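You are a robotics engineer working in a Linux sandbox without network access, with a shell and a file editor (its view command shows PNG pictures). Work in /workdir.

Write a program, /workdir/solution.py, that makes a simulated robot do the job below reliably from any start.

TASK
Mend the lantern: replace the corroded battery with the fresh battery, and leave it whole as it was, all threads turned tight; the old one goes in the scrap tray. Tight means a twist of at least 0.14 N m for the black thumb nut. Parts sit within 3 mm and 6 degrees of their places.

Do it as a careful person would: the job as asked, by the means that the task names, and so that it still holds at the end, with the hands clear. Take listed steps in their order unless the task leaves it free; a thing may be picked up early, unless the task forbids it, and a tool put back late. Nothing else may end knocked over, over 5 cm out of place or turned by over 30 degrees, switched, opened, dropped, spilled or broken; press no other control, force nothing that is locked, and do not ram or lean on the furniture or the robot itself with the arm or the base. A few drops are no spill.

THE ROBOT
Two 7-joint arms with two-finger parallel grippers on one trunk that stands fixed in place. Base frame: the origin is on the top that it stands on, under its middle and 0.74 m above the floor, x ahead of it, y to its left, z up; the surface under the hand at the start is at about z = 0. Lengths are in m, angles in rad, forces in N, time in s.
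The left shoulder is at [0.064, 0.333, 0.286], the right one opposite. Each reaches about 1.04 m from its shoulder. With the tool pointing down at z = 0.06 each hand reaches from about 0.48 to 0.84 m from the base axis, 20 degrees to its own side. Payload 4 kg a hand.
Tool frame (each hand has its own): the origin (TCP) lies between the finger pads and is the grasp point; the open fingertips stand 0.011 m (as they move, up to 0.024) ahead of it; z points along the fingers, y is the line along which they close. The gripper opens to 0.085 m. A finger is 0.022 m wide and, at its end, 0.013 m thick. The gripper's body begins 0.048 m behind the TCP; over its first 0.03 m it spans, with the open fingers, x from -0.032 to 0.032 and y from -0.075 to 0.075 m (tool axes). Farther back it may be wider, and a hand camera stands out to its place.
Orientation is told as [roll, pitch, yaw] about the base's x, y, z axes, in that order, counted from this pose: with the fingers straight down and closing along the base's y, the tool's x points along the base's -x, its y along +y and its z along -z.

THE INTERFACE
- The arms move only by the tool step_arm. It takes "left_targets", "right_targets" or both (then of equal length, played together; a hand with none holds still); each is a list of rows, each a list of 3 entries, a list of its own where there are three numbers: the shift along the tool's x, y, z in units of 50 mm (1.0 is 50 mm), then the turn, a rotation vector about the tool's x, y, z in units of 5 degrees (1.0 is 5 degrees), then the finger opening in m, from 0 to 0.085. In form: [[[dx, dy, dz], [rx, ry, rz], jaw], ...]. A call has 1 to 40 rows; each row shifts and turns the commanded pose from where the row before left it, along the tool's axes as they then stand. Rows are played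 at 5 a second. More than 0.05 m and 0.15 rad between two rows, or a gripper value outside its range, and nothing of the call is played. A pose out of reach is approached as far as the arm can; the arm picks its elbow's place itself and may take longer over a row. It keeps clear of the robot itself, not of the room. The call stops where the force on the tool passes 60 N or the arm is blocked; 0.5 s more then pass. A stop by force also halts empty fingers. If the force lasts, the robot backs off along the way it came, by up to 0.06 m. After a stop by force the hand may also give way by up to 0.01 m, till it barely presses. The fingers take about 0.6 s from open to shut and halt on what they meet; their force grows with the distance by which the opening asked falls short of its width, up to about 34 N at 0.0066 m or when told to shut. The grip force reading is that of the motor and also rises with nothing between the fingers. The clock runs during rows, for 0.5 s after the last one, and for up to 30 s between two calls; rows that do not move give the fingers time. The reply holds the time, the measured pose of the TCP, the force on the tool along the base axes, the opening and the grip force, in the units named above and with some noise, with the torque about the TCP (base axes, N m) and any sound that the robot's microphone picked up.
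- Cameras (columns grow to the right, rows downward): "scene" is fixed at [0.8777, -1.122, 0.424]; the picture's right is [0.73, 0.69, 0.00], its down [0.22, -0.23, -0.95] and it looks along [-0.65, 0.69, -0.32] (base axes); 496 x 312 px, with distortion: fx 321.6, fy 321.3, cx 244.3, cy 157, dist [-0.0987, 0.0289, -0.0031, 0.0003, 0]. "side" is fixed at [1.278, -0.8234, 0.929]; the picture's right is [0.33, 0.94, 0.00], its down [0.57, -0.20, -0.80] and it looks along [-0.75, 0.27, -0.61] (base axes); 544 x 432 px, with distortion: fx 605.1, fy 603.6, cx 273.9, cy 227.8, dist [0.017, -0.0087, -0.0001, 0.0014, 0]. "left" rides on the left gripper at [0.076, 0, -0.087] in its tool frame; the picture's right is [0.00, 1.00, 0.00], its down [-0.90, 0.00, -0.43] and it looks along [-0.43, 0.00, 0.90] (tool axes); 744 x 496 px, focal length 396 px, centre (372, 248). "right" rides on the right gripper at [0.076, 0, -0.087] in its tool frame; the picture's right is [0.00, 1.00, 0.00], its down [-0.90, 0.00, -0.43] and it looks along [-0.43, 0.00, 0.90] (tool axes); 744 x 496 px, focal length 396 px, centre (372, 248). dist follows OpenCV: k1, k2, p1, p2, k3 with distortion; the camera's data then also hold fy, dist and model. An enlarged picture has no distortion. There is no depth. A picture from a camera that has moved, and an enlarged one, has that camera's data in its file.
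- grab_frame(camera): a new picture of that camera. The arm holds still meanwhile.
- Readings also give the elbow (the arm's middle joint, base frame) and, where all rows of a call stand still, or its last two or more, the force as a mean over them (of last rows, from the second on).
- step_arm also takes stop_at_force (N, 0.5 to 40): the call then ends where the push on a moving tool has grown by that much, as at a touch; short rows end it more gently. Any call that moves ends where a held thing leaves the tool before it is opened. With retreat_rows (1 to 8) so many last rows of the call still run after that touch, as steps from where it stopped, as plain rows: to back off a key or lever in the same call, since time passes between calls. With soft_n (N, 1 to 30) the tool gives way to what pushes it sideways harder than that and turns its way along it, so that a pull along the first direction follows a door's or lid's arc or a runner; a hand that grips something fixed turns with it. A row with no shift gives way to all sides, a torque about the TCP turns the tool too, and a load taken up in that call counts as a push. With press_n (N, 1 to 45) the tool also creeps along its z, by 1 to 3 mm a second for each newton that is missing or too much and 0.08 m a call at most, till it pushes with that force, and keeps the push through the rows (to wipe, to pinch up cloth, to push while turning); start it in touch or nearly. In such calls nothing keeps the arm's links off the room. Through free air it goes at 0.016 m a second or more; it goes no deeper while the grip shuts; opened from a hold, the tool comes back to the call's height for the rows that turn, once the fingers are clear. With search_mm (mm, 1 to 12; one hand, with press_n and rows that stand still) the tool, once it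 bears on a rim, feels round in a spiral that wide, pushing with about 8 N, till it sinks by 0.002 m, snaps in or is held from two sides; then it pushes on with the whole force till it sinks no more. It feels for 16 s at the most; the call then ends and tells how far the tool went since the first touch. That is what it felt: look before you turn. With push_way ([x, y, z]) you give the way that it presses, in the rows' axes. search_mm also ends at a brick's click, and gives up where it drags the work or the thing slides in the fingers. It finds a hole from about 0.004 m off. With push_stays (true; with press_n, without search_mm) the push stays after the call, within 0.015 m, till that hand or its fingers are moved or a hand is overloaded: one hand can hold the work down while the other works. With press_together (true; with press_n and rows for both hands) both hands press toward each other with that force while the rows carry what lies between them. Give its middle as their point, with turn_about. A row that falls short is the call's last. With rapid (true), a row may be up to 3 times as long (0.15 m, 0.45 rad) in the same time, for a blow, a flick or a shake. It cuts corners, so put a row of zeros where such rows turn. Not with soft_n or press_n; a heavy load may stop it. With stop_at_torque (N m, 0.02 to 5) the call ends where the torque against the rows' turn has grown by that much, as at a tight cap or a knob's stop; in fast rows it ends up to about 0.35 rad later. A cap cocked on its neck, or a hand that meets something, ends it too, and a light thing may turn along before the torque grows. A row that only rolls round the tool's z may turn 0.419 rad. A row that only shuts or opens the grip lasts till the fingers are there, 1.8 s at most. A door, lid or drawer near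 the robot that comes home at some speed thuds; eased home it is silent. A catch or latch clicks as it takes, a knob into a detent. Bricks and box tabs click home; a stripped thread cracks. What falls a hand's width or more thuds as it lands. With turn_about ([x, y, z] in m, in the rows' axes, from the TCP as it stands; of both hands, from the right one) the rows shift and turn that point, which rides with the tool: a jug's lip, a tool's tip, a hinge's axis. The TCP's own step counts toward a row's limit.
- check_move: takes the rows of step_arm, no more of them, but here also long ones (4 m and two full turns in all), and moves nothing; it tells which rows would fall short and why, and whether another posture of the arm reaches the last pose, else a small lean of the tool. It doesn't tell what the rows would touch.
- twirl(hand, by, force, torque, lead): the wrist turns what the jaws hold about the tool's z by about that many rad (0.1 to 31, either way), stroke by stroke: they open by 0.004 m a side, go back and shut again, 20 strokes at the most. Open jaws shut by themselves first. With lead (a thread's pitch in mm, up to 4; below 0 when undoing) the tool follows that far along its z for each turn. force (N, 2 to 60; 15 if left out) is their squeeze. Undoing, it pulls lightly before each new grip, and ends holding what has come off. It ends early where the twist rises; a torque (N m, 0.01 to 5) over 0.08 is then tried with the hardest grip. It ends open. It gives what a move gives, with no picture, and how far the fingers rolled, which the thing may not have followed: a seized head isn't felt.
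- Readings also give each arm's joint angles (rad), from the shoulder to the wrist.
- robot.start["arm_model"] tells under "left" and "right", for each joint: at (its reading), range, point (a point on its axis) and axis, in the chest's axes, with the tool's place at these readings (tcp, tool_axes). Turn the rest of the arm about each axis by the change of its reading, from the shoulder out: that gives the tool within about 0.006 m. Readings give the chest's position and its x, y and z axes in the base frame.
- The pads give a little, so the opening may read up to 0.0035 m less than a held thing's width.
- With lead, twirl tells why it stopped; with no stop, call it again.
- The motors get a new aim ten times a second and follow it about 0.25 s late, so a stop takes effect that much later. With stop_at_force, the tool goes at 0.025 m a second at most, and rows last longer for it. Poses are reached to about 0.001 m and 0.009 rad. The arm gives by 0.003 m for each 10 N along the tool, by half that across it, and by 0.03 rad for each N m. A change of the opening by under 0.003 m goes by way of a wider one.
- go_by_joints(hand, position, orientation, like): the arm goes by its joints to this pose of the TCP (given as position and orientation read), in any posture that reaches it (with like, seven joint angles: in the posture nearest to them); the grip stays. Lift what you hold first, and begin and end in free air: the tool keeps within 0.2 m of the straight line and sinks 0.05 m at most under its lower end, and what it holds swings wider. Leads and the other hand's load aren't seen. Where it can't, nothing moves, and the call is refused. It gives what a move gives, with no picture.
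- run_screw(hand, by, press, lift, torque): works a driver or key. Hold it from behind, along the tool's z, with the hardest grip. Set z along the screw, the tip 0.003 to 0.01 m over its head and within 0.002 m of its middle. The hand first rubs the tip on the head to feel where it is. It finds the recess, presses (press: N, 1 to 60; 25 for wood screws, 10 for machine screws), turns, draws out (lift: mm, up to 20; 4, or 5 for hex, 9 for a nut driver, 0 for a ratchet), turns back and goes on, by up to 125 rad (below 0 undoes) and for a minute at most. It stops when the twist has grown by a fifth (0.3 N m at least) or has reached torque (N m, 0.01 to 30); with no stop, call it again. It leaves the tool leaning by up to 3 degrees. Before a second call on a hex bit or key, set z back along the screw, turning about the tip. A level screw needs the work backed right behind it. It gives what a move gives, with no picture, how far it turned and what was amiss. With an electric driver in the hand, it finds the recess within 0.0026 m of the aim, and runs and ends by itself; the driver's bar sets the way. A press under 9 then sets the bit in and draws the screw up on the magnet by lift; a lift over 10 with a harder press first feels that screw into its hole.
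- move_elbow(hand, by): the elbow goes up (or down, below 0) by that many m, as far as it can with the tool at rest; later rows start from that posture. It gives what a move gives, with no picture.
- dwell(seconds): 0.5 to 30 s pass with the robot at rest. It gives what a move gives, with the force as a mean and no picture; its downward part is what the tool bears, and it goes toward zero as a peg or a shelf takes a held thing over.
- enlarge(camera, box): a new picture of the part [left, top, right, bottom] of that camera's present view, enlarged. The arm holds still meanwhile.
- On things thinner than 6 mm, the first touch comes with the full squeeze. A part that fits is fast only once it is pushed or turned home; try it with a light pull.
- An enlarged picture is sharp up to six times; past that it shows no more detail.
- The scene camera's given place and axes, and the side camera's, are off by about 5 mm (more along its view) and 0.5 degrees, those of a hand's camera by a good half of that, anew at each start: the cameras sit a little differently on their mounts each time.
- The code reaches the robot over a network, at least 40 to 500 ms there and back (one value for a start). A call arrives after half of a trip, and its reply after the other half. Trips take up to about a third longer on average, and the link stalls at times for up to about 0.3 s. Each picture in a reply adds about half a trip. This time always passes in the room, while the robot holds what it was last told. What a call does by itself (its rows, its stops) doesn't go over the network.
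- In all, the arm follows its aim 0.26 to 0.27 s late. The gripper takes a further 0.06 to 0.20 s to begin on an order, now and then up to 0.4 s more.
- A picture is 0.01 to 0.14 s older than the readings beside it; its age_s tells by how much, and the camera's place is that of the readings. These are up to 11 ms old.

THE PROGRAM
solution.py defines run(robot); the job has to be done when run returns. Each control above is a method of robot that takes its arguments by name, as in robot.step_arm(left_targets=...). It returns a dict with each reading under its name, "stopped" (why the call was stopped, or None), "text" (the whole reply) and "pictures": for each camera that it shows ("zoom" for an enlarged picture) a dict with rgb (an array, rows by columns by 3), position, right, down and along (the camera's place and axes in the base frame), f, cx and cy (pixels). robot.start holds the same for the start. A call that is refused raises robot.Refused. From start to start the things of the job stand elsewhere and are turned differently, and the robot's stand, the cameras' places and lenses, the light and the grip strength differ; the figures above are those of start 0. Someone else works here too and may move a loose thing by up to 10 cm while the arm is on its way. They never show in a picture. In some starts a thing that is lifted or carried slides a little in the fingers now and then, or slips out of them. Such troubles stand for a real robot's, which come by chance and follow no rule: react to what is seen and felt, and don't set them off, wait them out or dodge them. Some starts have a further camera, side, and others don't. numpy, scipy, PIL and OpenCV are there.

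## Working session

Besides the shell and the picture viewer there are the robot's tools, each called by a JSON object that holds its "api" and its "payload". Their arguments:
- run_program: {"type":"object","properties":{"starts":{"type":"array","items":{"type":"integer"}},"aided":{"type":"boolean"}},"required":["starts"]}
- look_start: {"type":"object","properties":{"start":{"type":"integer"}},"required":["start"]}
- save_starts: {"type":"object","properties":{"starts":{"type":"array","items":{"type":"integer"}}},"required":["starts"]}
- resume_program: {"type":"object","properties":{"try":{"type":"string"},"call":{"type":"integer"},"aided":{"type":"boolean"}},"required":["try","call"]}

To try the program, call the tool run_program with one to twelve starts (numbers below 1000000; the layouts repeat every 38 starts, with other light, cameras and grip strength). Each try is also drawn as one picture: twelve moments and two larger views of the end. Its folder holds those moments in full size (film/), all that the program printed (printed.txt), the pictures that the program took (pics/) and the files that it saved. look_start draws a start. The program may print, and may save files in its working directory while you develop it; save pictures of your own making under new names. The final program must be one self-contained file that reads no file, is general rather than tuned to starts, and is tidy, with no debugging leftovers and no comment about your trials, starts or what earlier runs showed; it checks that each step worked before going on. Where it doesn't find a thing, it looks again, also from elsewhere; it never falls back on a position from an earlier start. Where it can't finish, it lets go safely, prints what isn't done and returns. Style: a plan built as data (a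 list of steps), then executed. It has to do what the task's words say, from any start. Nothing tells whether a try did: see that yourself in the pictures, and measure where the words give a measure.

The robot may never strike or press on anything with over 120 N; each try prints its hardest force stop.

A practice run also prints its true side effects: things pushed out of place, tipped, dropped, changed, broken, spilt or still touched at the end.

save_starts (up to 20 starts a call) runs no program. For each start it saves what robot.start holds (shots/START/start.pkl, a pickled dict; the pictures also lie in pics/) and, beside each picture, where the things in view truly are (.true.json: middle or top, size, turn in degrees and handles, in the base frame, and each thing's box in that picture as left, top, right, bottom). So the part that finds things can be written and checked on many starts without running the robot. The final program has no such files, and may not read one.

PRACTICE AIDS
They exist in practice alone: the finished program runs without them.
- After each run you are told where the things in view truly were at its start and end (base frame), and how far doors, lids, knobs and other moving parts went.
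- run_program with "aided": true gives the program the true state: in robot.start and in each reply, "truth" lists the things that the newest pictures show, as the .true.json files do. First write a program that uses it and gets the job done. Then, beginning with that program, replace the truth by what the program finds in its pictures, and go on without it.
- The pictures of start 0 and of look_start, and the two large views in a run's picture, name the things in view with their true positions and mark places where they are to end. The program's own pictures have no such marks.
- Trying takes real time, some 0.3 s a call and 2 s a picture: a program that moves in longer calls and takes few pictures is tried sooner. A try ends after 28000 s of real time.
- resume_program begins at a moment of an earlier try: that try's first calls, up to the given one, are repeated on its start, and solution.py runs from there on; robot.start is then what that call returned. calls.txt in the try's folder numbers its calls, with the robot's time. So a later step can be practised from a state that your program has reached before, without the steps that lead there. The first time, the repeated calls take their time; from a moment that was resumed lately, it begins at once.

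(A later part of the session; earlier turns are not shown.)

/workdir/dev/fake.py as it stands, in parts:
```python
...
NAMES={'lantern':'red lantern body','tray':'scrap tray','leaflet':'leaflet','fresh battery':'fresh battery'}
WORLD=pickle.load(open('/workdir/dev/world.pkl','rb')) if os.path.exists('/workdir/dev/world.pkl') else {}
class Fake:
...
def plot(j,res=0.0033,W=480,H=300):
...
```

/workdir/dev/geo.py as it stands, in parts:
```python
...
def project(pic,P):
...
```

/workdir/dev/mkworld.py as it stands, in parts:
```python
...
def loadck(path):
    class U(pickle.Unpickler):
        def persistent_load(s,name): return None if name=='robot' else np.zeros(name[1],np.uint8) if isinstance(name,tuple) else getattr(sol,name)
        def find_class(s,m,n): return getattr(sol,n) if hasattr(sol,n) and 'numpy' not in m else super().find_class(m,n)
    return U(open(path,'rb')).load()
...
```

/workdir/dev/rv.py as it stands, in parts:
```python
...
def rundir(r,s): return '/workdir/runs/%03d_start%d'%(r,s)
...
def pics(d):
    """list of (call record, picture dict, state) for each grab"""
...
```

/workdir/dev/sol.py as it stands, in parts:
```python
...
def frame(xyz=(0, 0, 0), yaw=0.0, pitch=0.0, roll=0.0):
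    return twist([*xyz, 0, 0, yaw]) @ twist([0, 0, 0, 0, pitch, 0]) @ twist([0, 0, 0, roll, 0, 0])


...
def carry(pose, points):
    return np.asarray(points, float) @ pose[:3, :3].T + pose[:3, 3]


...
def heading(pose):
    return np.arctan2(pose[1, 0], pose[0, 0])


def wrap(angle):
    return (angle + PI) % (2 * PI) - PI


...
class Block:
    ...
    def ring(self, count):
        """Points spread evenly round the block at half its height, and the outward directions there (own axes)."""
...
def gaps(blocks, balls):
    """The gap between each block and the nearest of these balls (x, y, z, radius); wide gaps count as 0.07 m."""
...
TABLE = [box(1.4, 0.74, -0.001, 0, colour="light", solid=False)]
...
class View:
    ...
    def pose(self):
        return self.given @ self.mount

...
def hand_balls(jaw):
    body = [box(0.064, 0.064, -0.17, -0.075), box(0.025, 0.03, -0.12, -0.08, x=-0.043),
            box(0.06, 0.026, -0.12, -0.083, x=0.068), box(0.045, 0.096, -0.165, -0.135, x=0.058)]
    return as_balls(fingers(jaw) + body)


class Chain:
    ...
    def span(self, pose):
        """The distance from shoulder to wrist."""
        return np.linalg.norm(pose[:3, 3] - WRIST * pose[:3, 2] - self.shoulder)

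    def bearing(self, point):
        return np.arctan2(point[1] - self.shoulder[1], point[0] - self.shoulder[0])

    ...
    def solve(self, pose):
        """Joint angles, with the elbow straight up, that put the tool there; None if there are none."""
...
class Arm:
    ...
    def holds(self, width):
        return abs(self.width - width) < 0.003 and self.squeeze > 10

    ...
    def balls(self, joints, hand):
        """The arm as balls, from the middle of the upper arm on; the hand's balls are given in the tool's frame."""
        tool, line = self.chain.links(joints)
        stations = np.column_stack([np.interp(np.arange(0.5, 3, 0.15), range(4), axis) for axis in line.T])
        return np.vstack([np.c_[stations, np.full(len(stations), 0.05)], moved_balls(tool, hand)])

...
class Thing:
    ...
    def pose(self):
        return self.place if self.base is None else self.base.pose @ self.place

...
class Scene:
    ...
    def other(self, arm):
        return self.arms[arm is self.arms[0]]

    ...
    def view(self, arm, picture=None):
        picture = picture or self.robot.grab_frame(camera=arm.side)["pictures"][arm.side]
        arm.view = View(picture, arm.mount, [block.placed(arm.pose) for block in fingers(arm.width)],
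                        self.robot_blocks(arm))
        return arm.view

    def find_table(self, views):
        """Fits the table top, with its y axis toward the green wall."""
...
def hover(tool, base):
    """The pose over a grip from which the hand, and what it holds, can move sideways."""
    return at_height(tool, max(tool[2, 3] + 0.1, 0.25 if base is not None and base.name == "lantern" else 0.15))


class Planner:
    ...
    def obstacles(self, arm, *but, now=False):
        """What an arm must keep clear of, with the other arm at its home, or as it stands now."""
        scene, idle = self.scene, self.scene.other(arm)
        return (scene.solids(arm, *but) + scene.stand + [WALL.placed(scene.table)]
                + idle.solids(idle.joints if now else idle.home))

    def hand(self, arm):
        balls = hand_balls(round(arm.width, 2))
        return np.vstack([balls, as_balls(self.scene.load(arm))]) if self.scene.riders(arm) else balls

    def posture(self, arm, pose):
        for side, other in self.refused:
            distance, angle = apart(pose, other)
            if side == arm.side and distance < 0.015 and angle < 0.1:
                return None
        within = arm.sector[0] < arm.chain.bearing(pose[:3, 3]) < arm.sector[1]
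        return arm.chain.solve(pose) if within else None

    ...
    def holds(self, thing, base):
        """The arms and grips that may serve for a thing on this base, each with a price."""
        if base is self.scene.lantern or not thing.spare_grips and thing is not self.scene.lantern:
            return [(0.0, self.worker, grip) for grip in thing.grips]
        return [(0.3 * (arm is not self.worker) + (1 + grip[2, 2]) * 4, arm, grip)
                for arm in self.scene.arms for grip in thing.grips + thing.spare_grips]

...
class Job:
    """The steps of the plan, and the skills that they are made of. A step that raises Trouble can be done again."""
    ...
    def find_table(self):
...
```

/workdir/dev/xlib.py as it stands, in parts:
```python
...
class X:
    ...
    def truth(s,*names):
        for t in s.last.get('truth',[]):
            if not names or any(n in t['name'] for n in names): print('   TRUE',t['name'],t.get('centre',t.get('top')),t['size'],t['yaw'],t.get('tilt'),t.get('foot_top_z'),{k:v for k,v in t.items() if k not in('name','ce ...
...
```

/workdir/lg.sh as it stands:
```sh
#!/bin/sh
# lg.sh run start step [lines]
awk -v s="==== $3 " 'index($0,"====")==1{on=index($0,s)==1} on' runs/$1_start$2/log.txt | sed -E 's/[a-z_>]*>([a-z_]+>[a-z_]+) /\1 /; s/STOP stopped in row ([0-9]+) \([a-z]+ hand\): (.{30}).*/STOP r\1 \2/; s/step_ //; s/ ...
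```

```bash
cd /workdir; ./lg.sh 026 18 6 40 | tail -22; ./lg.sh 026 18 16 14; ./lg.sh 026 15 13 44;  ./lg.sh 026 22 14 12; ./lg.sh 026 22 16 8; ./lg.sh 026 22 21 30
```

```text
 168 t532 J r move>swing (0.3251 -0.2601 0.2834) y-2.56 w0.0342 F(-0.1 -0.7 -0.3)
 169 t533 r reach_for>grip (0.3253 -0.2604 0.2832) y-2.56 w0.0405 F(-0.2 0.0 -0.1)
       sight lantern good 87/90 doubt 0.1 ERR(1.0 -0.2 0.0) 0.7 tilt 0/0.0
       sight hood good 87/90 doubt 0.1 ERR(0.0 -0.2 0.0) 0.7 tilt 0/0.0
 171 t537 r take>reach_for (0.3274 -0.2591 0.2207) y-2.54 w0.0405 F(0.1 0.5 0.5)
       sight lantern good 87/91 doubt 0.1 ERR(1.0 -0.3 0.0) 0.7 tilt 0/0.0
       sight hood good 87/91 doubt 0.1 ERR(-0.0 -0.3 0.0) 0.7 tilt 0/0.0
 173 t540 r take>reach_for (0.3280 -0.2593 0.1826) y-2.54 w0.0405 F(0.8 0.0 -0.8)
       sight lantern good 92/99 doubt 0.1 ERR(1.1 -0.5 0.0) 0.8 tilt 0/0.0
       sight hood good 92/99 doubt 0.1 ERR(0.1 -0.5 0.0) 0.8 tilt 0/0.0
 175 t542 r reach_for>settle (0.3274 -0.2591 0.1830) y-2.54 w0.0405 F(-0.3 0.1 0.5)
 176 t543 r take>grip (0.3273 -0.2591 0.1839) y-2.53 w0.0140 F(0.0 0.4 0.4)
 177 t545 r take_off>take (0.3270 -0.2588 0.2013) y-2.53 w0.0140 F(0.8 -0.6 -0.9)
 178 t548 r take>go (0.3263 -0.2592 0.2841) y-2.53 w0.0140 F(-0.7 0.3 -0.6)
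       held hood True good 43/53 doubt 0.1 ERR(-0.1 0.8 0.5) 0.3 tilt 0/0.3 in hand [-0.5 -0.3 46.6]
 180 t553 J r move>swing (0.2347 0.0449 0.2202) y-2.81 w0.0140 F(-0.5 0.1 -1.8)
 181 t555 J r move>swing (0.2355 0.0451 0.1498) y-2.81 w0.0140 F(-0.3 0.8 -1.8)
       held hood True good 48/54 doubt 0.1 ERR(0.5 0.3 0.3) 0.3 tilt 0/0.2 in hand [-0.3 -0.2 46.5]
 183 t558 r set_down>go (0.2353 0.0442 0.1094) y-2.81 w0.0047 F(-0.6 -0.8 0.0) STOP r10 the held thing left the tool; 
!!!! TROUBLE the hand was stopped on its way [('take_off', 1499), ('set_aside', 1359), ('put', 1347), ('set_down', 1302), ('go', 635)]
 184 t565 r recover (0.2352 0.0445 0.2485) y-2.81 w0.0047 F(0.7 0.7 -0.5)
==== 6 take off the hood (call 184)
==== 16 put back the hood (call 403)
 404 t1065 J r move>swing (0.3266 -0.2589 0.1918) y-2.18 w0.0785 F(0.0 0.5 -0.9)
       sight lantern good 206/256 doubt 0.1 ERR(0.9 0.2 0.0) 0.9 tilt 0/0.0
 406 t1067 J r move>swing (0.3265 -0.2588 0.2199) y-2.18 w0.0785 F(0.9 0.5 -0.2)
 407 t1072 J r move>swing (0.2350 0.0448 0.1498) y-2.80 w0.0785 F(-0.1 0.3 -0.1)
 408 t1074 r reach_for>grip (0.2352 0.0447 0.1499) y-2.80 w0.0405 F(-0.2 0.1 -0.1)
       search hood good 94/96 doubt 0.1 ERR(0.8 -0.3 -0.0) 0.1 tilt 0/0.0
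       sight hood good 94/96 doubt 0.1 ERR(0.8 -0.3 -0.0) 0.1 tilt 0/0.0
!!!! TROUBLE the hood has moved [('put_in', 1512), ('bring', 1370), ('take', 1278), ('reach_for', 1256)]
 410 t1080 r recover (0.2350 0.0442 0.2509) y-2.80 w0.0405 F(-0.6 -1.0 0.2)
==== 16 put back the hood (call 410)
 411 t1083 J r move>swing (0.2563 -0.2588 0.1917) y2.09 w0.0405 F(-0.5 -0.6 0.5)
       search lantern good 187/257 doubt 0.1 ERR(1.7 1.4 0.0) 0.8 tilt 0/0.0
       sight lantern good 187/257 doubt 0.1 ERR(1.7 1.4 0.0) 0.8 tilt 0/0.0
==== 13 put back the bar (call 348)
 349 t908 J r move>swing (0.3306 -0.3345 0.1878) y3.12 w0.0568 F(-0.5 0.0 -0.8)
       sight lantern good 132/140 doubt 0.1 ERR(0.4 -0.1 -0.0) -0.2 tilt 0/0.0
 351 t910 J r move>swing (0.3307 -0.3344 0.2196) y3.12 w0.0568 F(-0.1 0.5 0.1)
 352 t915 J r move>swing (0.3299 -0.5850 0.1502) y0.78 w0.0568 F(-0.4 -0.3 -0.3)
 353 t916 r reach_for>grip (0.3299 -0.5849 0.1501) y0.78 w0.0257 F(-0.0 0.0 0.1)
       sight bar good 42/42 doubt 0.2 ERR(-1.0 0.3 -0.0) 0.4F tilt 0/0.0
 355 t922 r take>reach_for (0.3308 -0.5846 0.0539) y0.78 w0.0257 F(-0.6 0.5 0.0)
       search bar None 
       sight bar BAD 0/69 doubt 30.0 ERR(-20.0 -79.7 -0.0) -3.6F tilt 0/0.0
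!!!! TROUBLE the fingers do not get round the bar [('put_in', 1512), ('bring', 1370), ('take', 1278), ('reach_for', 1260)]
 357 t932 r recover (0.3304 -0.5842 0.2486) y0.78 w0.0257 F(0.3 0.1 -0.8) cpu1.2
==== 13 put back the bar (call 357)
 358 t942 J r move>swing (0.3994 -0.4055 0.1881) y-1.96 w0.0257 F(-0.2 -0.6 -0.4)
       sight lantern good 113/133 doubt 0.1 ERR(0.6 -0.4 -0.0) -0.3 tilt 0/0.0
 360 t952 J r move>swing (0.3297 -0.5848 0.1498) y0.78 w0.0257 F(-0.1 0.3 0.3)
 361 t953 r reach_for>grip (0.3297 -0.5848 0.1499) y0.78 w0.0257 F(-0.2 -0.1 0.0)
       search bar good 19/25 doubt 0.4 ERR(-0.9 1.8 -0.0) 1.4F tilt 0/0.0
       sight bar good 19/25 doubt 0.4 ERR(-0.9 1.8 -0.0) 1.4F tilt 0/0.0
!!!! TROUBLE the bar has moved [('put_in', 1512), ('bring', 1370), ('take', 1278), ('reach_for', 1256)]
 363 t959 r recover (0.3304 -0.5860 0.2513) y0.78 w0.0257 F(-0.7 -0.7 0.1)
==== 13 put back the bar (call 363)
 364 t969 J r move>swing (0.3995 -0.4051 0.1878) y-1.96 w0.0257 F(-0.4 1.2 0.5)
       sight lantern good 117/133 doubt 0.1 ERR(0.8 -0.2 -0.0) -0.3 tilt 0/0.0
 366 t971 J r move>swing (0.3106 -0.5448 0.1502) y-2.28 w0.0257 F(1.0 0.6 0.9)
 367 t972 r reach_for>grip (0.3110 -0.5445 0.1502) y-2.28 w0.0257 F(0.2 -0.2 0.2)
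       sight bar good 41/42 doubt 0.3 ERR(0.0 0.8 -0.0) -0.1F tilt 0/0.0
 369 t978 r take>reach_for (0.3106 -0.5446 0.0530) y-2.31 w0.0257 F(-0.4 -0.1 0.2)
       sight bar good 61/69 doubt 0.2 ERR(-0.2 0.6 -0.0) -0.1F tilt 0/0.0
 371 t980 r take>reach_for (0.3111 -0.5451 0.0263) y-2.31 w0.0257 F(0.0 -0.5 0.0)
       sight bar good 60/72 doubt 0.1 ERR(-0.3 0.4 -0.0) -0.1F tilt 0/0.0
 373 t981 r take>grip (0.3112 -0.5453 0.0265) y-2.31 w0.0159 F(0.1 -0.2 0.0)
 374 t985 r take>go (0.3122 -0.5441 0.1503) y-2.31 w0.0159 F(1.1 -0.4 0.2)
       held bar True good 44/46 doubt 0.1 ERR(-0.1 0.1 -0.6) 0.1F tilt 0/1.0 in hand [28.3 -0.4 26.9]
 376 t996 J r move>swing (0.3055 -0.3002 0.2496) y1.33 w0.0159 F(-0.4 -0.3 -1.0)
       held bar True good 46/46 doubt 0.2 ERR(-0.8 -0.1 0.4) 0.4F tilt 1/0.3 in hand [28.5  0.6 26.6]
       confirm good 96/114 doubt 0.2 [-0.1 -0.1  0.   0.  -0.   6.7]
 378 t1003 r insert>go (0.3058 -0.2992 0.1062) y1.33 w0.0159 F(0.3 -0.9 0.1)
       held bar True good 46/46 doubt 0.1 ERR(-0.6 0.1 1.3) 0.5F tilt 1/0.5 in hand [28.2  0.7 26.3]
       confirm good 84/142 doubt 0.1 [-0.1  0.   0.   0.  -0.   5.6]
 380 t1005 r insert>settle (0.3051 -0.3003 0.0992) y1.34 w0.0159 F(0.0 1.0 0.6)
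 381 t1006 r insert>settle (0.3062 -0.3013 0.0992) y1.33 w0.0159 F(0.4 -0.7 0.6)
 382 t1007 r insert>settle (0.3067 -0.2998 0.0982) y1.34 w0.0159 F(0.7 0.7 0.4)
 383 t1008 r insert>settle (0.3072 -0.3009 0.0992) y1.33 w0.0159 F(0.1 -0.1 -0.1)
==== 14 put back the deck (call 385)
 386 t1040 J r move>swing (0.2982 -0.2776 0.1878) y-2.92 w0.0266 F(0.7 0.4 0.5)
       sight lantern good 161/178 doubt 0.1 ERR(0.7 -1.2 0.0) -0.2 tilt 0/0.0
 388 t1042 J r move>swing (0.2982 -0.2775 0.2200) y-2.92 w0.0266 F(-0.6 -0.5 -0.4)
 389 t1045 J r move>swing (0.1329 -0.0988 0.3080) y-1.87 w0.0266 F(0.3 -0.6 -0.4)
 390 t1048 J r move>swing (-0.0820 -0.1754 0.3996) y-0.84 w0.0266 F(-0.1 0.1 0.2)
 391 t1051 J r move>swing (-0.2136 -0.0308 0.1619) y-0.84 w0.0266 F(-0.5 0.3 0.1)
 392 t1052 r reach_for>grip (-0.2135 -0.0308 0.1617) y-0.83 w0.0444 F(0.1 0.1 -0.1)
       sight deck good 67/67 doubt 0.1 ERR(-1.1 -0.9 -0.0) 0.1 tilt 0/0.0
 394 t1056 r take>reach_for (-0.2133 -0.0310 0.1081) y-0.83 w0.0444 F(-0.6 -0.8 0.8)
       search deck good 58/58 doubt 0.1 ERR(-0.0 -0.7 0.0) -0.2 tilt 0/0.0
       sight deck good 58/58 doubt 0.1 ERR(-0.0 -0.7 0.0) -0.2 tilt 0/0.0
==== 16 put back the hood (call 469)
 470 t1220 J r move>swing (0.3005 -0.2751 0.1917) y-2.92 w0.0782 F(0.1 -0.1 -1.2) cpu1.1
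       search lantern good 186/254 doubt 0.1 ERR(-3.8 -1.0 0.0) -0.3 tilt 0/0.0
       sight lantern good 191/255 doubt 0.1 ERR(-3.8 -1.0 0.0) -0.3 tilt 0/0.0
!!!! TROUBLE the arm found no way [('put_in', 1512), ('bring', 1370), ('take', 1278), ('reach_for', 1247), ('travel', 1143), ('move', 1134)]
 472 t1226 r recover (0.3009 -0.2749 0.2512) y-2.92 w0.0782 F(-0.4 0.0 -0.5) cpu2.8
==== 16 put back the hood (call 472)
 473 t1229 J r move>swing (0.3000 -0.2742 0.1914) y-2.91 w0.0782 F(0.0 0.9 0.4)
==== 21 return the lantern to its place (call 650)
 651 t1726 J r move>swing (0.2961 -0.2810 0.2716) y-2.93 w0.0343 F(-0.6 0.4 0.0)
       sight lantern good 153/177 doubt 0.1 ERR(-3.1 -1.4 0.0) -1.4 tilt 0/0.0
 653 t1732 J r move>swing (0.2946 -0.2102 0.2826) y-1.10 w0.0343 F(-0.2 0.8 0.5)
 654 t1733 r reach_for>grip (0.2947 -0.2103 0.2826) y-1.10 w0.0403 F(-0.1 0.2 0.1)
       sight lantern good 143/155 doubt 0.1 ERR(-2.9 -1.8 0.0) -1.3 tilt 0/0.0
 656 t1737 r take>reach_for (0.2949 -0.2119 0.2213) y-1.10 w0.0403 F(-0.2 0.0 0.0)
       sight lantern good 135/165 doubt 0.1 ERR(-3.2 -1.7 0.0) -1.4 tilt 0/0.0
 658 t1739 r reach_for>settle (0.2950 -0.2105 0.2215) y-1.11 w0.0403 F(0.2 -0.1 -0.6)
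 659 t1741 r take>reach_for (0.2942 -0.2099 0.1836) y-1.10 w0.0403 F(0.1 0.6 -0.7)
       search lantern good 156/182 doubt 0.1 ERR(0.5 0.8 0.0) -1.5F tilt 0/0.0
       sight lantern good 156/182 doubt 0.1 ERR(0.5 0.8 0.0) -1.5F tilt 0/0.0
!!!! TROUBLE the lantern has moved [('return_lantern', 1519), ('haul', 1391), ('take', 1278), ('reach_for', 1264)]
 661 t1748 r recover (0.2940 -0.2103 0.2489) y-1.10 w0.0403 F(0.4 0.8 -0.3) cpu3.4
==== 21 return the lantern to its place (call 661)
 662 t1752 J r move>swing (0.2983 -0.2086 0.2719) y-0.57 w0.0403 F(-0.6 0.5 -0.5)
       sight lantern good 129/140 doubt 0.1 ERR(0.8 0.8 0.0) -1.4F tilt 0/0.0
 664 t1754 J r move>swing (0.2981 -0.2085 0.2834) y-1.10 w0.0403 F(0.4 -0.1 -0.7)
 665 t1756 r reach_for>grip (0.2982 -0.2085 0.2833) y-1.10 w0.0403 F(-0.2 -0.1 -0.1)
       sight lantern good 143/151 doubt 0.1 ERR(0.8 0.8 0.0) -1.4F tilt 0/0.0
 667 t1760 r take>reach_for (0.2987 -0.2076 0.2207) y-1.10 w0.0403 F(0.0 0.0 0.9)
       sight lantern good 148/166 doubt 0.1 ERR(0.7 0.9 0.0) -1.4F tilt 0/0.0
 669 t1762 r take>reach_for (0.2985 -0.2079 0.1828) y-1.10 w0.0403 F(-0.2 0.0 -0.2)
       sight lantern good 150/180 doubt 0.1 ERR(0.4 0.9 0.0) -1.4F tilt 0/0.0
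 671 t1764 r take>grip (0.2981 -0.2080 0.1829) y-1.10 w0.0139 F(-1.4 -0.4 0.4)
 672 t1766 r take>go (0.2981 -0.2081 0.1948) y-1.10 w0.0139 F(0.1 -0.7 -10.2)
       held lantern True good 105/122 doubt 0.4 ERR(0.4 -0.4 1.0) -1.7F tilt 0/0.8 in hand [ -1.3   0.5 182.8]
 674 t1773 r haul>go (0.2052 -0.2324 0.1954) y2.94 w0.0139 F(-0.5 -0.9 -10.8)
 675 t1774 r set_down>go (0.2036 -0.2327 0.1955) y2.94 w0.0139 F(-0.1 -0.2 -9.7)
 676 t1776 r set_down>touch (0.2034 -0.2328 0.1837) y2.94 w0.0139 F(-0.6 -0.1 -9.2) STOP r8 the force on the tool changed 
```

```bash
cd /workdir/dev; cat > ck.py <<'E'
from mkworld import *
import sol
from sol import *
np.set_printoptions(suppress=True,linewidth=200,precision=3)
def ck(run,s,k): return loadck(rundir(run,s)+'/ck%s.pkl'%(k if k=='end' else '%02d'%k))
def names(j,arm,*but):
    s=j.scene; idle=s.other(arm)
    out=[t.name+str(i) for t in s.things.values() if t.known and not any(b in (arm,*but) for b in t.bearers) for i,_ in enumerate(t.blocks)]
    return out+['stand%d'%i for i in range(len(s.stand))]+['wall']+['idle%d'%i for i in range(4)]
def why(j,arm,pose,hand,*but):
    q=arm.chain.solve(pose); sp=arm.chain.span(pose)
    if q is None: return 'noIK span %.3f roll %.2f'%(sp,wrap(heading(pose)-arm.chain.bearing(pose[:3,3])))
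    g=gaps(j.planner.obstacles(arm,*but),arm.balls(q,hand)); N=names(j,arm,*but)
    return 'span %.3f q7 %.2f post %s '%(sp,q[6],j.planner.posture(arm,pose) is not None)+' '.join('%s %.3f'%(N[i],g[i]) for i in np.argsort(g)[:2])
def whyaccess(j,t):
    for _,arm,grip in j.planner.holds(t,t.base):
        tool=t.pose@grip; but=(t,t.base) if t.base is j.lantern else (t,)
        print(t.name,arm.side,t.pose[:3,3],why(j,arm,tool,hand_balls(t.opening),*but),'|',why(j,arm,hover(tool,t.base),hand_balls(t.opening),*but))
E
cat > t1.py <<'E'
from ck import *
j=ck(26,21,'end'); whyaccess(j,j.things['bar']); print(j.lantern.pose[:3,3],np.degrees(heading(j.lantern.pose)))
j=ck(26,21,3); print(j.lantern.pose[:3,3],np.degrees(heading(j.lantern.pose)))
j=ck(26,37,'end'); whyaccess(j,j.things['hood']); print([(s,p[:3,3]) for s,p in j.planner.refused])
j=ck(26,9,'end'); whyaccess(j,j.things['globe'])
j=ck(26,12,'end'); whyaccess(j,j.things['hood'])
j=ck(26,25,'end'); print([(s,p[:3,3]) for s,p in j.planner.refused])
j=ck(26,36,'end'); print([(s,p[:3,3]) for s,p in j.planner.refused]); a=j.planner.worker; print(a.pose[:3,3],a.joints,why(j,a,a.pose,j.planner.hand(a)))
E
python t1.py; cd ..; grep -B3 -A3 REFUSED runs/026_start25/log.txt | cut -c1-160;  grep -B1 -A8 "==== 11" runs/026_start36/log.txt | cut -c1-160 | head -20
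```

```text
bar right [ 0.279 -0.195  0.052] noIK span 0.303 roll -3.02 | noIK span 0.395 roll -3.02
bar right [ 0.279 -0.195  0.052] noIK span 0.251 roll 0.15 | span 0.357 q7 0.15 post True tray0 0.070 tray1 0.070
[ 0.299 -0.22   0.   ] -50.85307722884612
[ 0.301 -0.221  0.   ] -53.37051368588478
hood right [0.261 0.02  0.   ] noIK span 0.409 roll 3.14 | noIK span 0.439 roll 3.14
hood right [0.261 0.02  0.   ] span 0.409 q7 -0.00 post True leaflet2 0.041 idle3 0.056 | span 0.439 q7 -0.00 post False leaflet2 0.014 idle3 0.054
[('right', array([0.261, 0.02 , 0.15 ]))]
globe right [ 0.36  -0.481  0.   ] span 0.347 q7 0.03 post True corroded battery0 -0.002 deck0 0.010 | span 0.384 q7 0.03 post True lantern6 0.031 lantern0 0.070
globe right [ 0.36  -0.481  0.   ] noIK span 0.347 roll -3.11 | noIK span 0.384 roll -3.11
hood right [0.034 0.212 0.   ] span 0.547 q7 -2.24 post True stand4 -0.000 stand5 0.009 | span 0.570 q7 -2.24 post True stand5 -0.016 stand4 -0.000
hood right [0.034 0.212 0.   ] span 0.547 q7 0.90 post True stand4 -0.000 stand5 0.001 | span 0.570 q7 0.90 post True stand5 -0.016 stand4 -0.000
[('left', array([ 0.193, -0.207,  0.277]))]
[('right', array([ 0.049, -0.71 ,  0.4  ])), ('right', array([ 0.049, -0.71 ,  0.4  ])), ('right', array([ 0.049, -0.71 ,  0.4  ])), ('right', array([ 0.049, -0.71 ,  0.4  ])), ('right', array([ 0.049, -0.71 ,  0.4  ])), ('right', array([ 0.049, -0.71 ,  0.4  ])), ('right', array([ 0.049, -0.71 ,  0.4  ])), ('right', array([ 0.049, -0.71 ,  0.4  ]))]
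[-0.048  0.17   0.25 ] [ 1.794  0.527  0.03   1.333 -0.023  1.288  2.264] span 0.582 q7 2.25 post True stand2 0.042 lantern0 0.070
 614 t1555 step_ l put_in>bring>take>go (-0.2121 0.0309 0.1495) y0.23 w0.0217 F(0.5 0.7 0.7)
 615 t1555 grab_ l put_in>bring>take>sight_held>view pic129
       held first nut True good 26/30 doubt 0.4 ERR(1.5 0.1 0.3) 0.0F tilt 1/0.1 in hand [ 0.4  0.3 25.2]
 616 REFUSED go_by_joints put_in>bring>put>travel>move>swing it found no way there; nothing moved
!!!! TROUBLE the arm found no way [('put_in', 1512), ('bring', 1380), ('put', 1341), ('travel', 1143), ('move', 1134)]
 617 t1561 step_ l recover (-0.2120 0.0301 0.2500) y0.23 w0.0217 F(-0.8 -0.5 -0.7)
==== 18 screw on the first nut (call 617)
 397 t1075 step_ r take_off>set_aside>put>release>go (-0.0463 0.1688 0.1501) y0.88 w0.0264 F(-0.1 0.6 0.1)
==== 11 scrap the corroded battery (call 397)
!!!! TROUBLE the arm found no way [('scrap', 1504), ('bring', 1364), ('look_at', 1209), ('find', 1178), ('scan', 1170), ('travel', 1142), ('stow', 1139), ('move
 398 t1110 step_ r recover (-0.0475 0.1695 0.2501) y0.88 w0.0264 F(0.4 0.3 0.3) cpu65.3
==== 11 scrap the corroded battery (call 398)
!!!! TROUBLE the arm found no way [('scrap', 1504), ('bring', 1364), ('look_at', 1209), ('find', 1178), ('scan', 1170), ('travel', 1142), ('stow', 1139), ('move
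==== 11 scrap the corroded battery (call 398)
!!!! TROUBLE the arm found no way [('scrap', 1504), ('bring', 1364), ('look_at', 1209), ('find', 1178), ('scan', 1170), ('travel', 1142), ('stow', 1139), ('move
==== 11 scrap the corroded battery (call 398)
!!!! TROUBLE the arm found no way [('scrap', 1504), ('bring', 1364), ('look_at', 1209), ('find', 1178), ('scan', 1170), ('travel', 1142), ('stow', 1139), ('move
==== 11 scrap the corroded battery (call 398)
!!!! TROUBLE the arm found no way [('scrap', 1504), ('bring', 1364), ('look_at', 1209), ('find', 1178), ('scan', 1170), ('travel', 1142), ('stow', 1139), ('move
==== 11 scrap the corroded battery (call 398)
!!!! TROUBLE the arm found no way [('scrap', 1504), ('bring', 1364), ('look_at', 1209), ('find', 1178), ('scan', 1170), ('travel', 1142), ('stow', 1139), ('move
==== 11 scrap the corroded battery (call 398)
!!!! TROUBLE the arm found no way [('scrap', 1504), ('bring', 1364), ('look_at', 1209), ('find', 1178), ('scan', 1170), ('travel', 1142), ('stow', 1139), ('move
==== 11 scrap the corroded battery (call 398)
!!!! TROUBLE the arm found no way [('scrap', 1504), ('bring', 1364), ('look_at', 1209), ('find', 1178), ('scan', 1170), ('travel', 1142), ('stow', 1139), ('move
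```

```bash
cd /workdir/dev; python mkworld.py 026; cat > lay.py <<'E'
from fake import *
ims=[]
for n in range(38):
    r=Fake(n); j=Job(r); s=j.scene; s.n=n; j.notes=[]; j.parked=[]; T=geo.truth(n)
    s.truth={k:frame((*T[v]['centre'][:2],0),np.radians(T[v]['yaw'])) for k,v in NAMES.items() if v in T}
    if 'leaflet' in s.truth: s.truth['leaflet']=s.truth['leaflet']@frame((0.137,-0.0735,0))
    if n in WORLD: s.truth.update({k:v for k,v in WORLD[n].items() if k!='table'})
    j.find_table()
    ims.append(plot(j,0.0042,380,240))
while len(ims)%5: ims.append(ims[0]*0)
cv2.imwrite('/workdir/pics/t.png',np.vstack([np.hstack(ims[i:i+5]) for i in range(0,20,5)]))
cv2.imwrite('/workdir/pics/t2.png',np.vstack([np.hstack(ims[i:i+5]) for i in range(20,40,5)]))
E
python lay.py
```

```text
12 (0.2387 -0.1190 -0.0000) -45.2 lant 2mm -0.1 | tray 4mm 0.5 | leaf 2mm -0.3 | fres 2mm 0.9
13 (0.3799 -0.2610 -0.0000) -45.1 lant 5mm -0.2 | tray 2mm -0.7 | leaf 4mm -1.5 | fres 2mm -0.8
15 (0.3788 -0.2612 0.0000) -45.5 lant 3mm -0.3 | tray 3mm -0.3 | leaf 6mm -0.1 | fres 2mm -0.0
18 (0.3771 -0.2616 -0.0000) -45.0 lant 2mm 0.5 | tray 2mm 0.8 | leaf 4mm -0.0 | fres 2mm -0.2
21 (0.2382 -0.1177 -0.0000) -45.0 lant 2mm 0.1 | tray 2mm 0.3 | leaf 6mm -0.0 | fres 0mm 0.1
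22 (0.3086 -0.1908 0.0000) -45.3 lant 3mm 0.0 | tray 5mm -0.3 | leaf 5mm -0.3 | fres 7mm 0.9
25 (0.1677 -0.0442 0.0000) -44.9 lant 6mm -0.4 | tray 5mm -0.6 | leaf 16mm -1.3 | fres 8mm 1.1
28 (0.3100 -0.1940 0.0000) -45.2 lant 3mm -0.6 | tray 3mm -0.2 | leaf 4mm -0.8 | fres 2mm -0.8
35 (0.3047 -0.1886 -0.0000) -45.0 lant 3mm 0.3 | tray 3mm 0.4 | leaf 2mm -1.7 | fres 2mm -0.1
36 (0.3035 -0.1865 -0.0000) -44.7 lant 6mm 0.2 | tray 6mm 0.3 | leaf 1mm 0.1 | fres 6mm 0.0
37 (0.1402 -0.0214 0.0000) -45.5 lant 3mm -0.4 | tray 2mm -0.4 | leaf 2mm -1.2 | fres 1mm 0.1
9 (0.3080 -0.1851 0.0000) -45.0 lant 2mm -0.6 | tray 4mm -0.4 | leaf 3mm 0.0 | fres 2mm -0.9
```

View /workdir/pics/t.png

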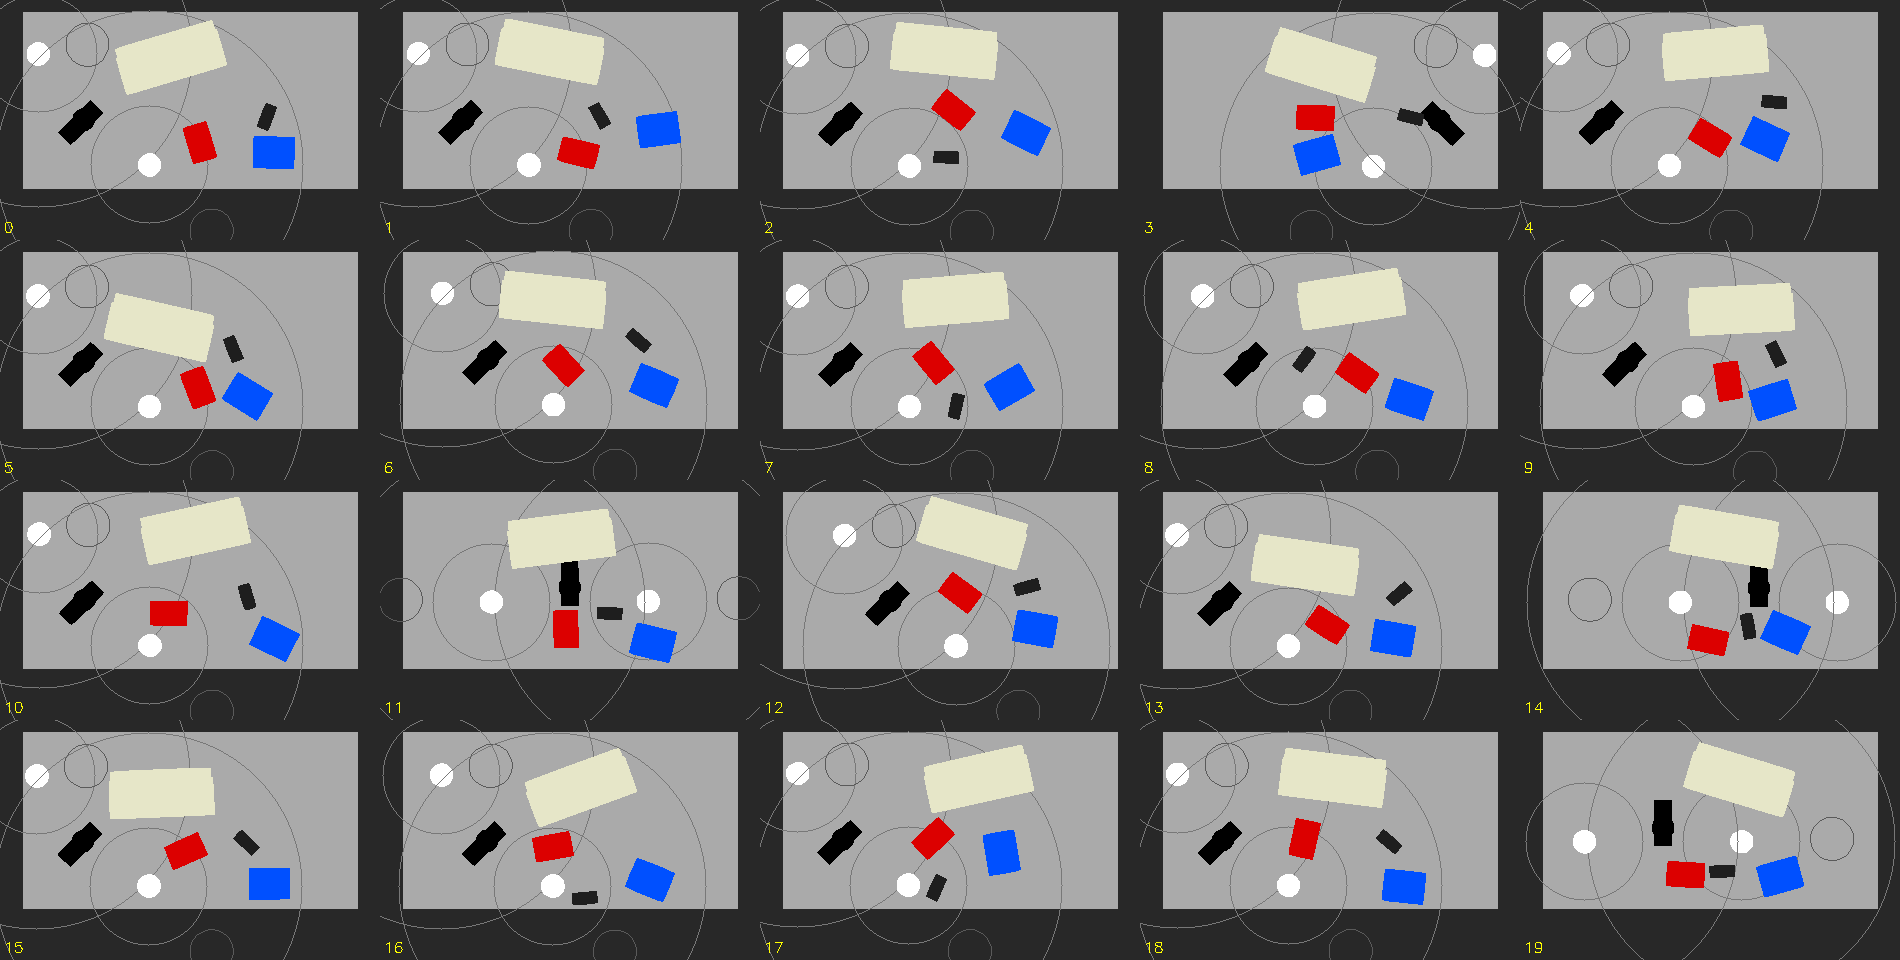

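View /workdir/pics/t2.png

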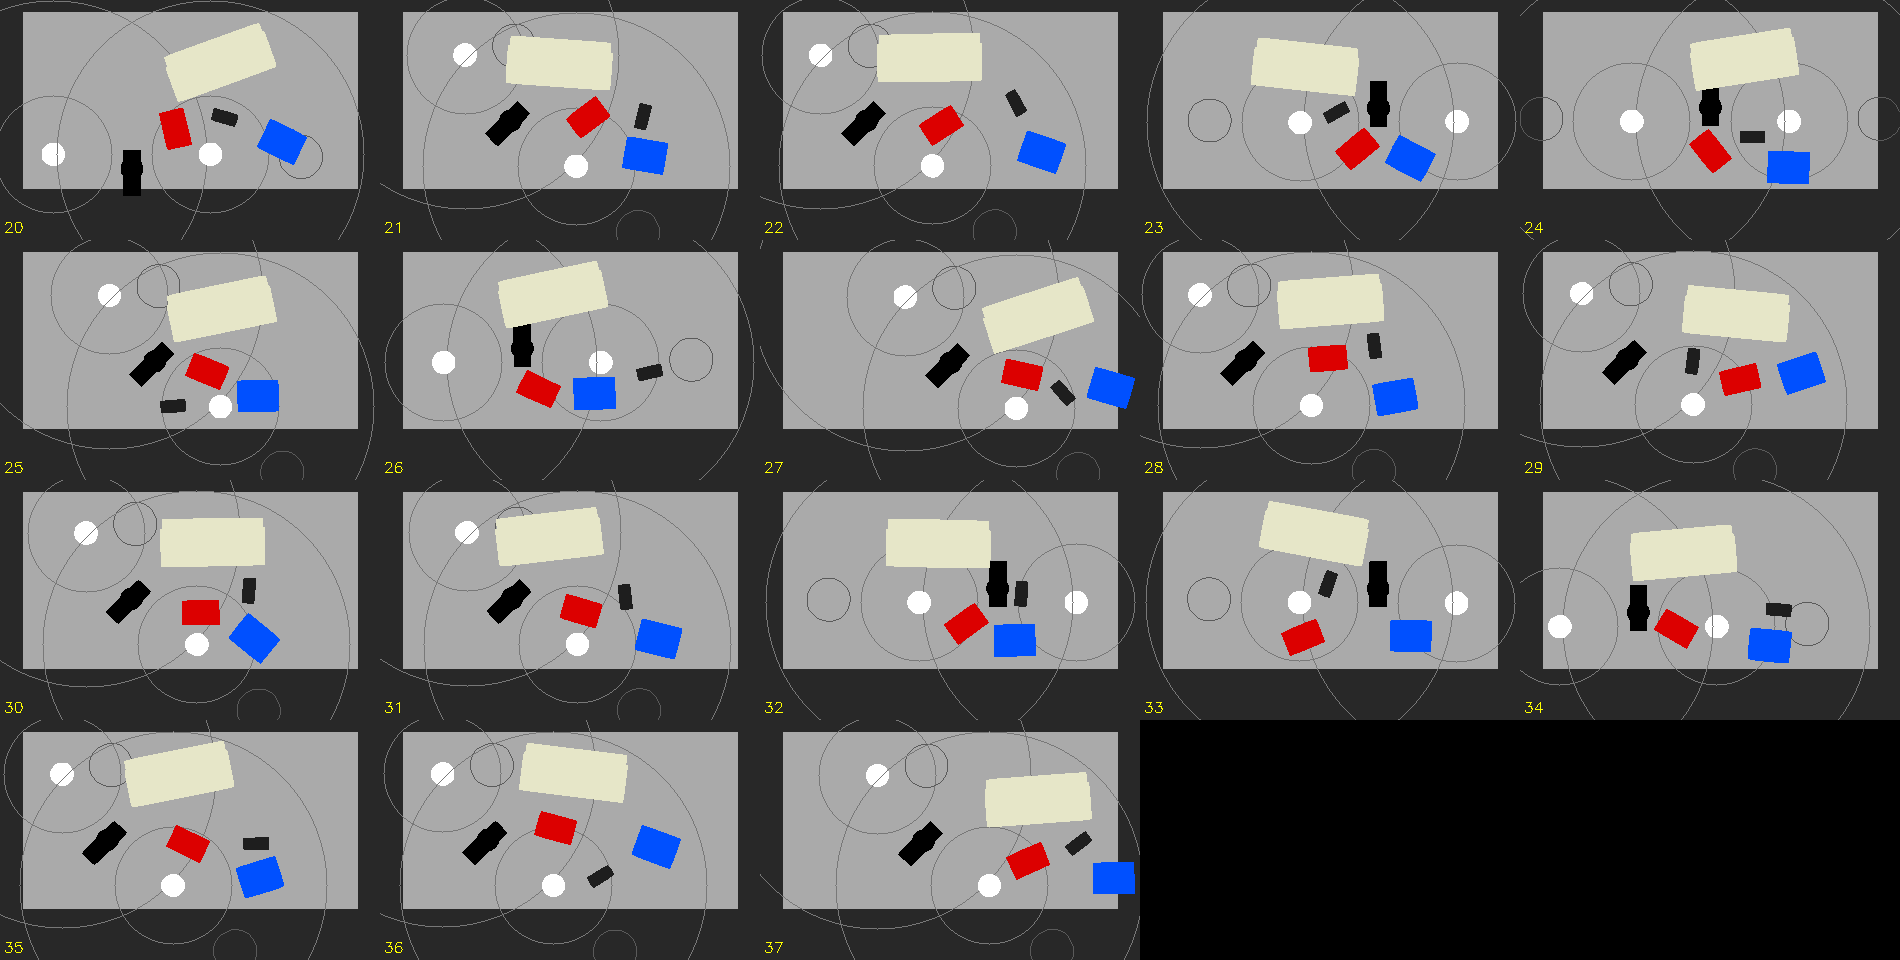

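```bash
cd /workdir/dev; cat vt.py | head -40; cat geo.py; ls -d ../runs/*_start* | awk -F/ '{print $3}' | tr '\n' ' ' | cut -c1-2500; cat > t2.py <<'E'
from ck import *
j=ck(26,37,2); P=pics(rundir(26,37))[:len(j.overviews)]
ims=[]
for x in P:
    v=view(x); im=np.ascontiguousarray(v.rgb[...,::-1]).copy()
    pts=carry(j.scene.table,TABLE[0].ring(400)[0])
    for p in v.project(pts):
        if p[0]>-1e3: cv2.circle(im,(int(p[0]),int(p[1])),2,(0,0,255),-1)
    ims.append(cv2.resize(im,(496,330)))
while len(ims)%3: ims.append(ims[0]*0)
cv2.imwrite('/workdir/pics/t.png',np.vstack([np.hstack(ims[i:i+3]) for i in range(0,len(ims),3)]))
E
python t2.py
```

```text
import sys; sys.path.insert(0,'/workdir/dev')
from sol import *
import pickle
def snap(run,tag):
    d=pickle.load(open(f'/workdir/runs/{run:03d}_start0/snap_{tag}.pkl','rb')); return d
def toolpose(st,h='right'):
    r,p,y=st[h+'_orientation']; return frame(st[h+'_position'],y,p,r)@DOWN
def mkview(d,mount=np.eye(4)):
    st=d['state']; T=toolpose(st,d['cam'])
    return View(d['pic'],mount,[b.placed(T) for b in fingers(st[d['cam']+'_grip_width'])])
def tp(d,name,k=0):
    t=[t for t in d['state']['truth'] if name in t['name']][k]
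    return frame((*t['centre'][:2],t['foot_top_z'][0]),np.radians(t['yaw']))
def at(blocks,xyz): return [b.placed(frame(xyz)) for b in blocks]
def draw(view,blocks,cover=(),reach=4,scale=1,im=None):
    if im is None:
        im=view.rgb.copy(); im[view.blank]=im[view.blank]//2+np.array([0,40,60],np.uint8)
        im=cv2.resize(im,None,fx=scale,fy=scale,interpolation=cv2.INTER_CUBIC)
    for b in blocks:
        if not b.colour: continue
        p,off,pull=edges(view,b,list(blocks)+list(cover),reach)
        for u,o in zip(view.project(p),off):
            c=(255,0,255) if not np.isfinite(o) else (0,255,0) if abs(o)<1.5 else (255,255,0)
            cv2.circle(im,tuple(np.rint((u+0.5)*scale-0.5).astype(int).tolist()),1 if scale==1 else 2,c,-1)
    return im
def show(ims,cols,w=620,f='/workdir/pics/t.png'):
    ims=[cv2.resize(i,(w,w*2//3),interpolation=cv2.INTER_AREA) for i in ims]
    while len(ims)%cols: ims.append(ims[0]*0)
    cv2.imwrite(f,np.vstack([np.hstack(ims[i:i+cols]) for i in range(0,len(ims),cols)])[...,::-1])
def fmt(P,ref=None):
    if ref is None: return '(%.4f %.4f %.4f) %.1f'%(*P[:3,3],np.degrees(heading(P)))
    e=untwist(inverse(ref)@P); return 'd(%.1f %.1f %.1f mm, %.1f %.1f %.1f deg)'%(*(e[:3]*1000),*np.degrees(e[3:]))
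def sizes(view_list,blocks,cover=()):
    """mean outward offset (mm) per block and per side"""
    for i,b in enumerate(blocks):
        if not b.colour: continue
        R=[]
        for v in view_list:
            p,off,pull=edges(v,b,list(blocks)+list(cover),5)
            l=b.local(p); pl=pull@b.pose[:3,:3]
import numpy as np, cv2, pickle, json, glob
def project(pic,P):
    d=np.asarray(P,float)-pic['position']
    z=d@pic['along']; zz=np.maximum(z,1e-3)
    x=d@pic['right']/zz; y=d@pic['down']/zz
    ok=z>0.02
    if 'dist' in pic:
        k1,k2,p1,p2,k3=pic['dist']; r2=x*x+y*y; ok&=r2<1.6
        k=1+r2*(k1+r2*(k2+r2*k3))
        x,y=x*k+2*p1*x*y+p2*(r2+2*x*x),y*k+p1*(r2+2*y*y)+2*p2*x*y
    u=pic['f']*x+pic['cx']; v=pic.get('fy',pic['f'])*y+pic['cy']
    return np.stack([np.where(ok,u,-1e4),np.where(ok,v,-1e4)],-1)
def load(s): return pickle.load(open(f'/workdir/shots/{s}/start.pkl','rb'))
def truth(s):
    T={}
    for f in sorted(glob.glob(f'/workdir/shots/{s}/pics/*.true.json')):
        for t in json.load(open(f))['things']: T[t['name']]=t
    return T
def ortho(pic,z=0,ext=1.3,res=0.005):
    g=np.arange(ext,-ext,-res); X,Y=np.meshgrid(g,g,indexing='ij')
    uv=project(pic,np.stack([X,Y,np.full_like(X,z)],-1)).astype(np.float32)
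    return cv2.remap(pic['rgb'],uv[...,0],uv[...,1],cv2.INTER_LINEAR)
003_start17 004_start17 005_start0 006_start0 007_start0 007_start38 008_start0 009_start0 010_start0 011_start0 012_start0 013_start0 014_start0 015_start0 016_start0 017_start0 018_start0 019_start0 020_start0 021_start0 021_start11 021_start30 022_start0 022_start17 022_start8 023_start0 023_start2 023_start6 023_start8 024_start14 024_start19 024_start20 024_start23 024_start24 024_start26 024_start27 024_start29 024_start31 024_start32 024_start33 024_start34 025_start0 025_start1 025_start10 025_start12 025_start2 025_start3 025_start4 025_start5 025_start7 025_start9 026_start12 026_start13 026_start15 026_start18 026_start21 026_start22 026_start25 026_start28 026_start35 026_start36 026_start37 026_start9 
```

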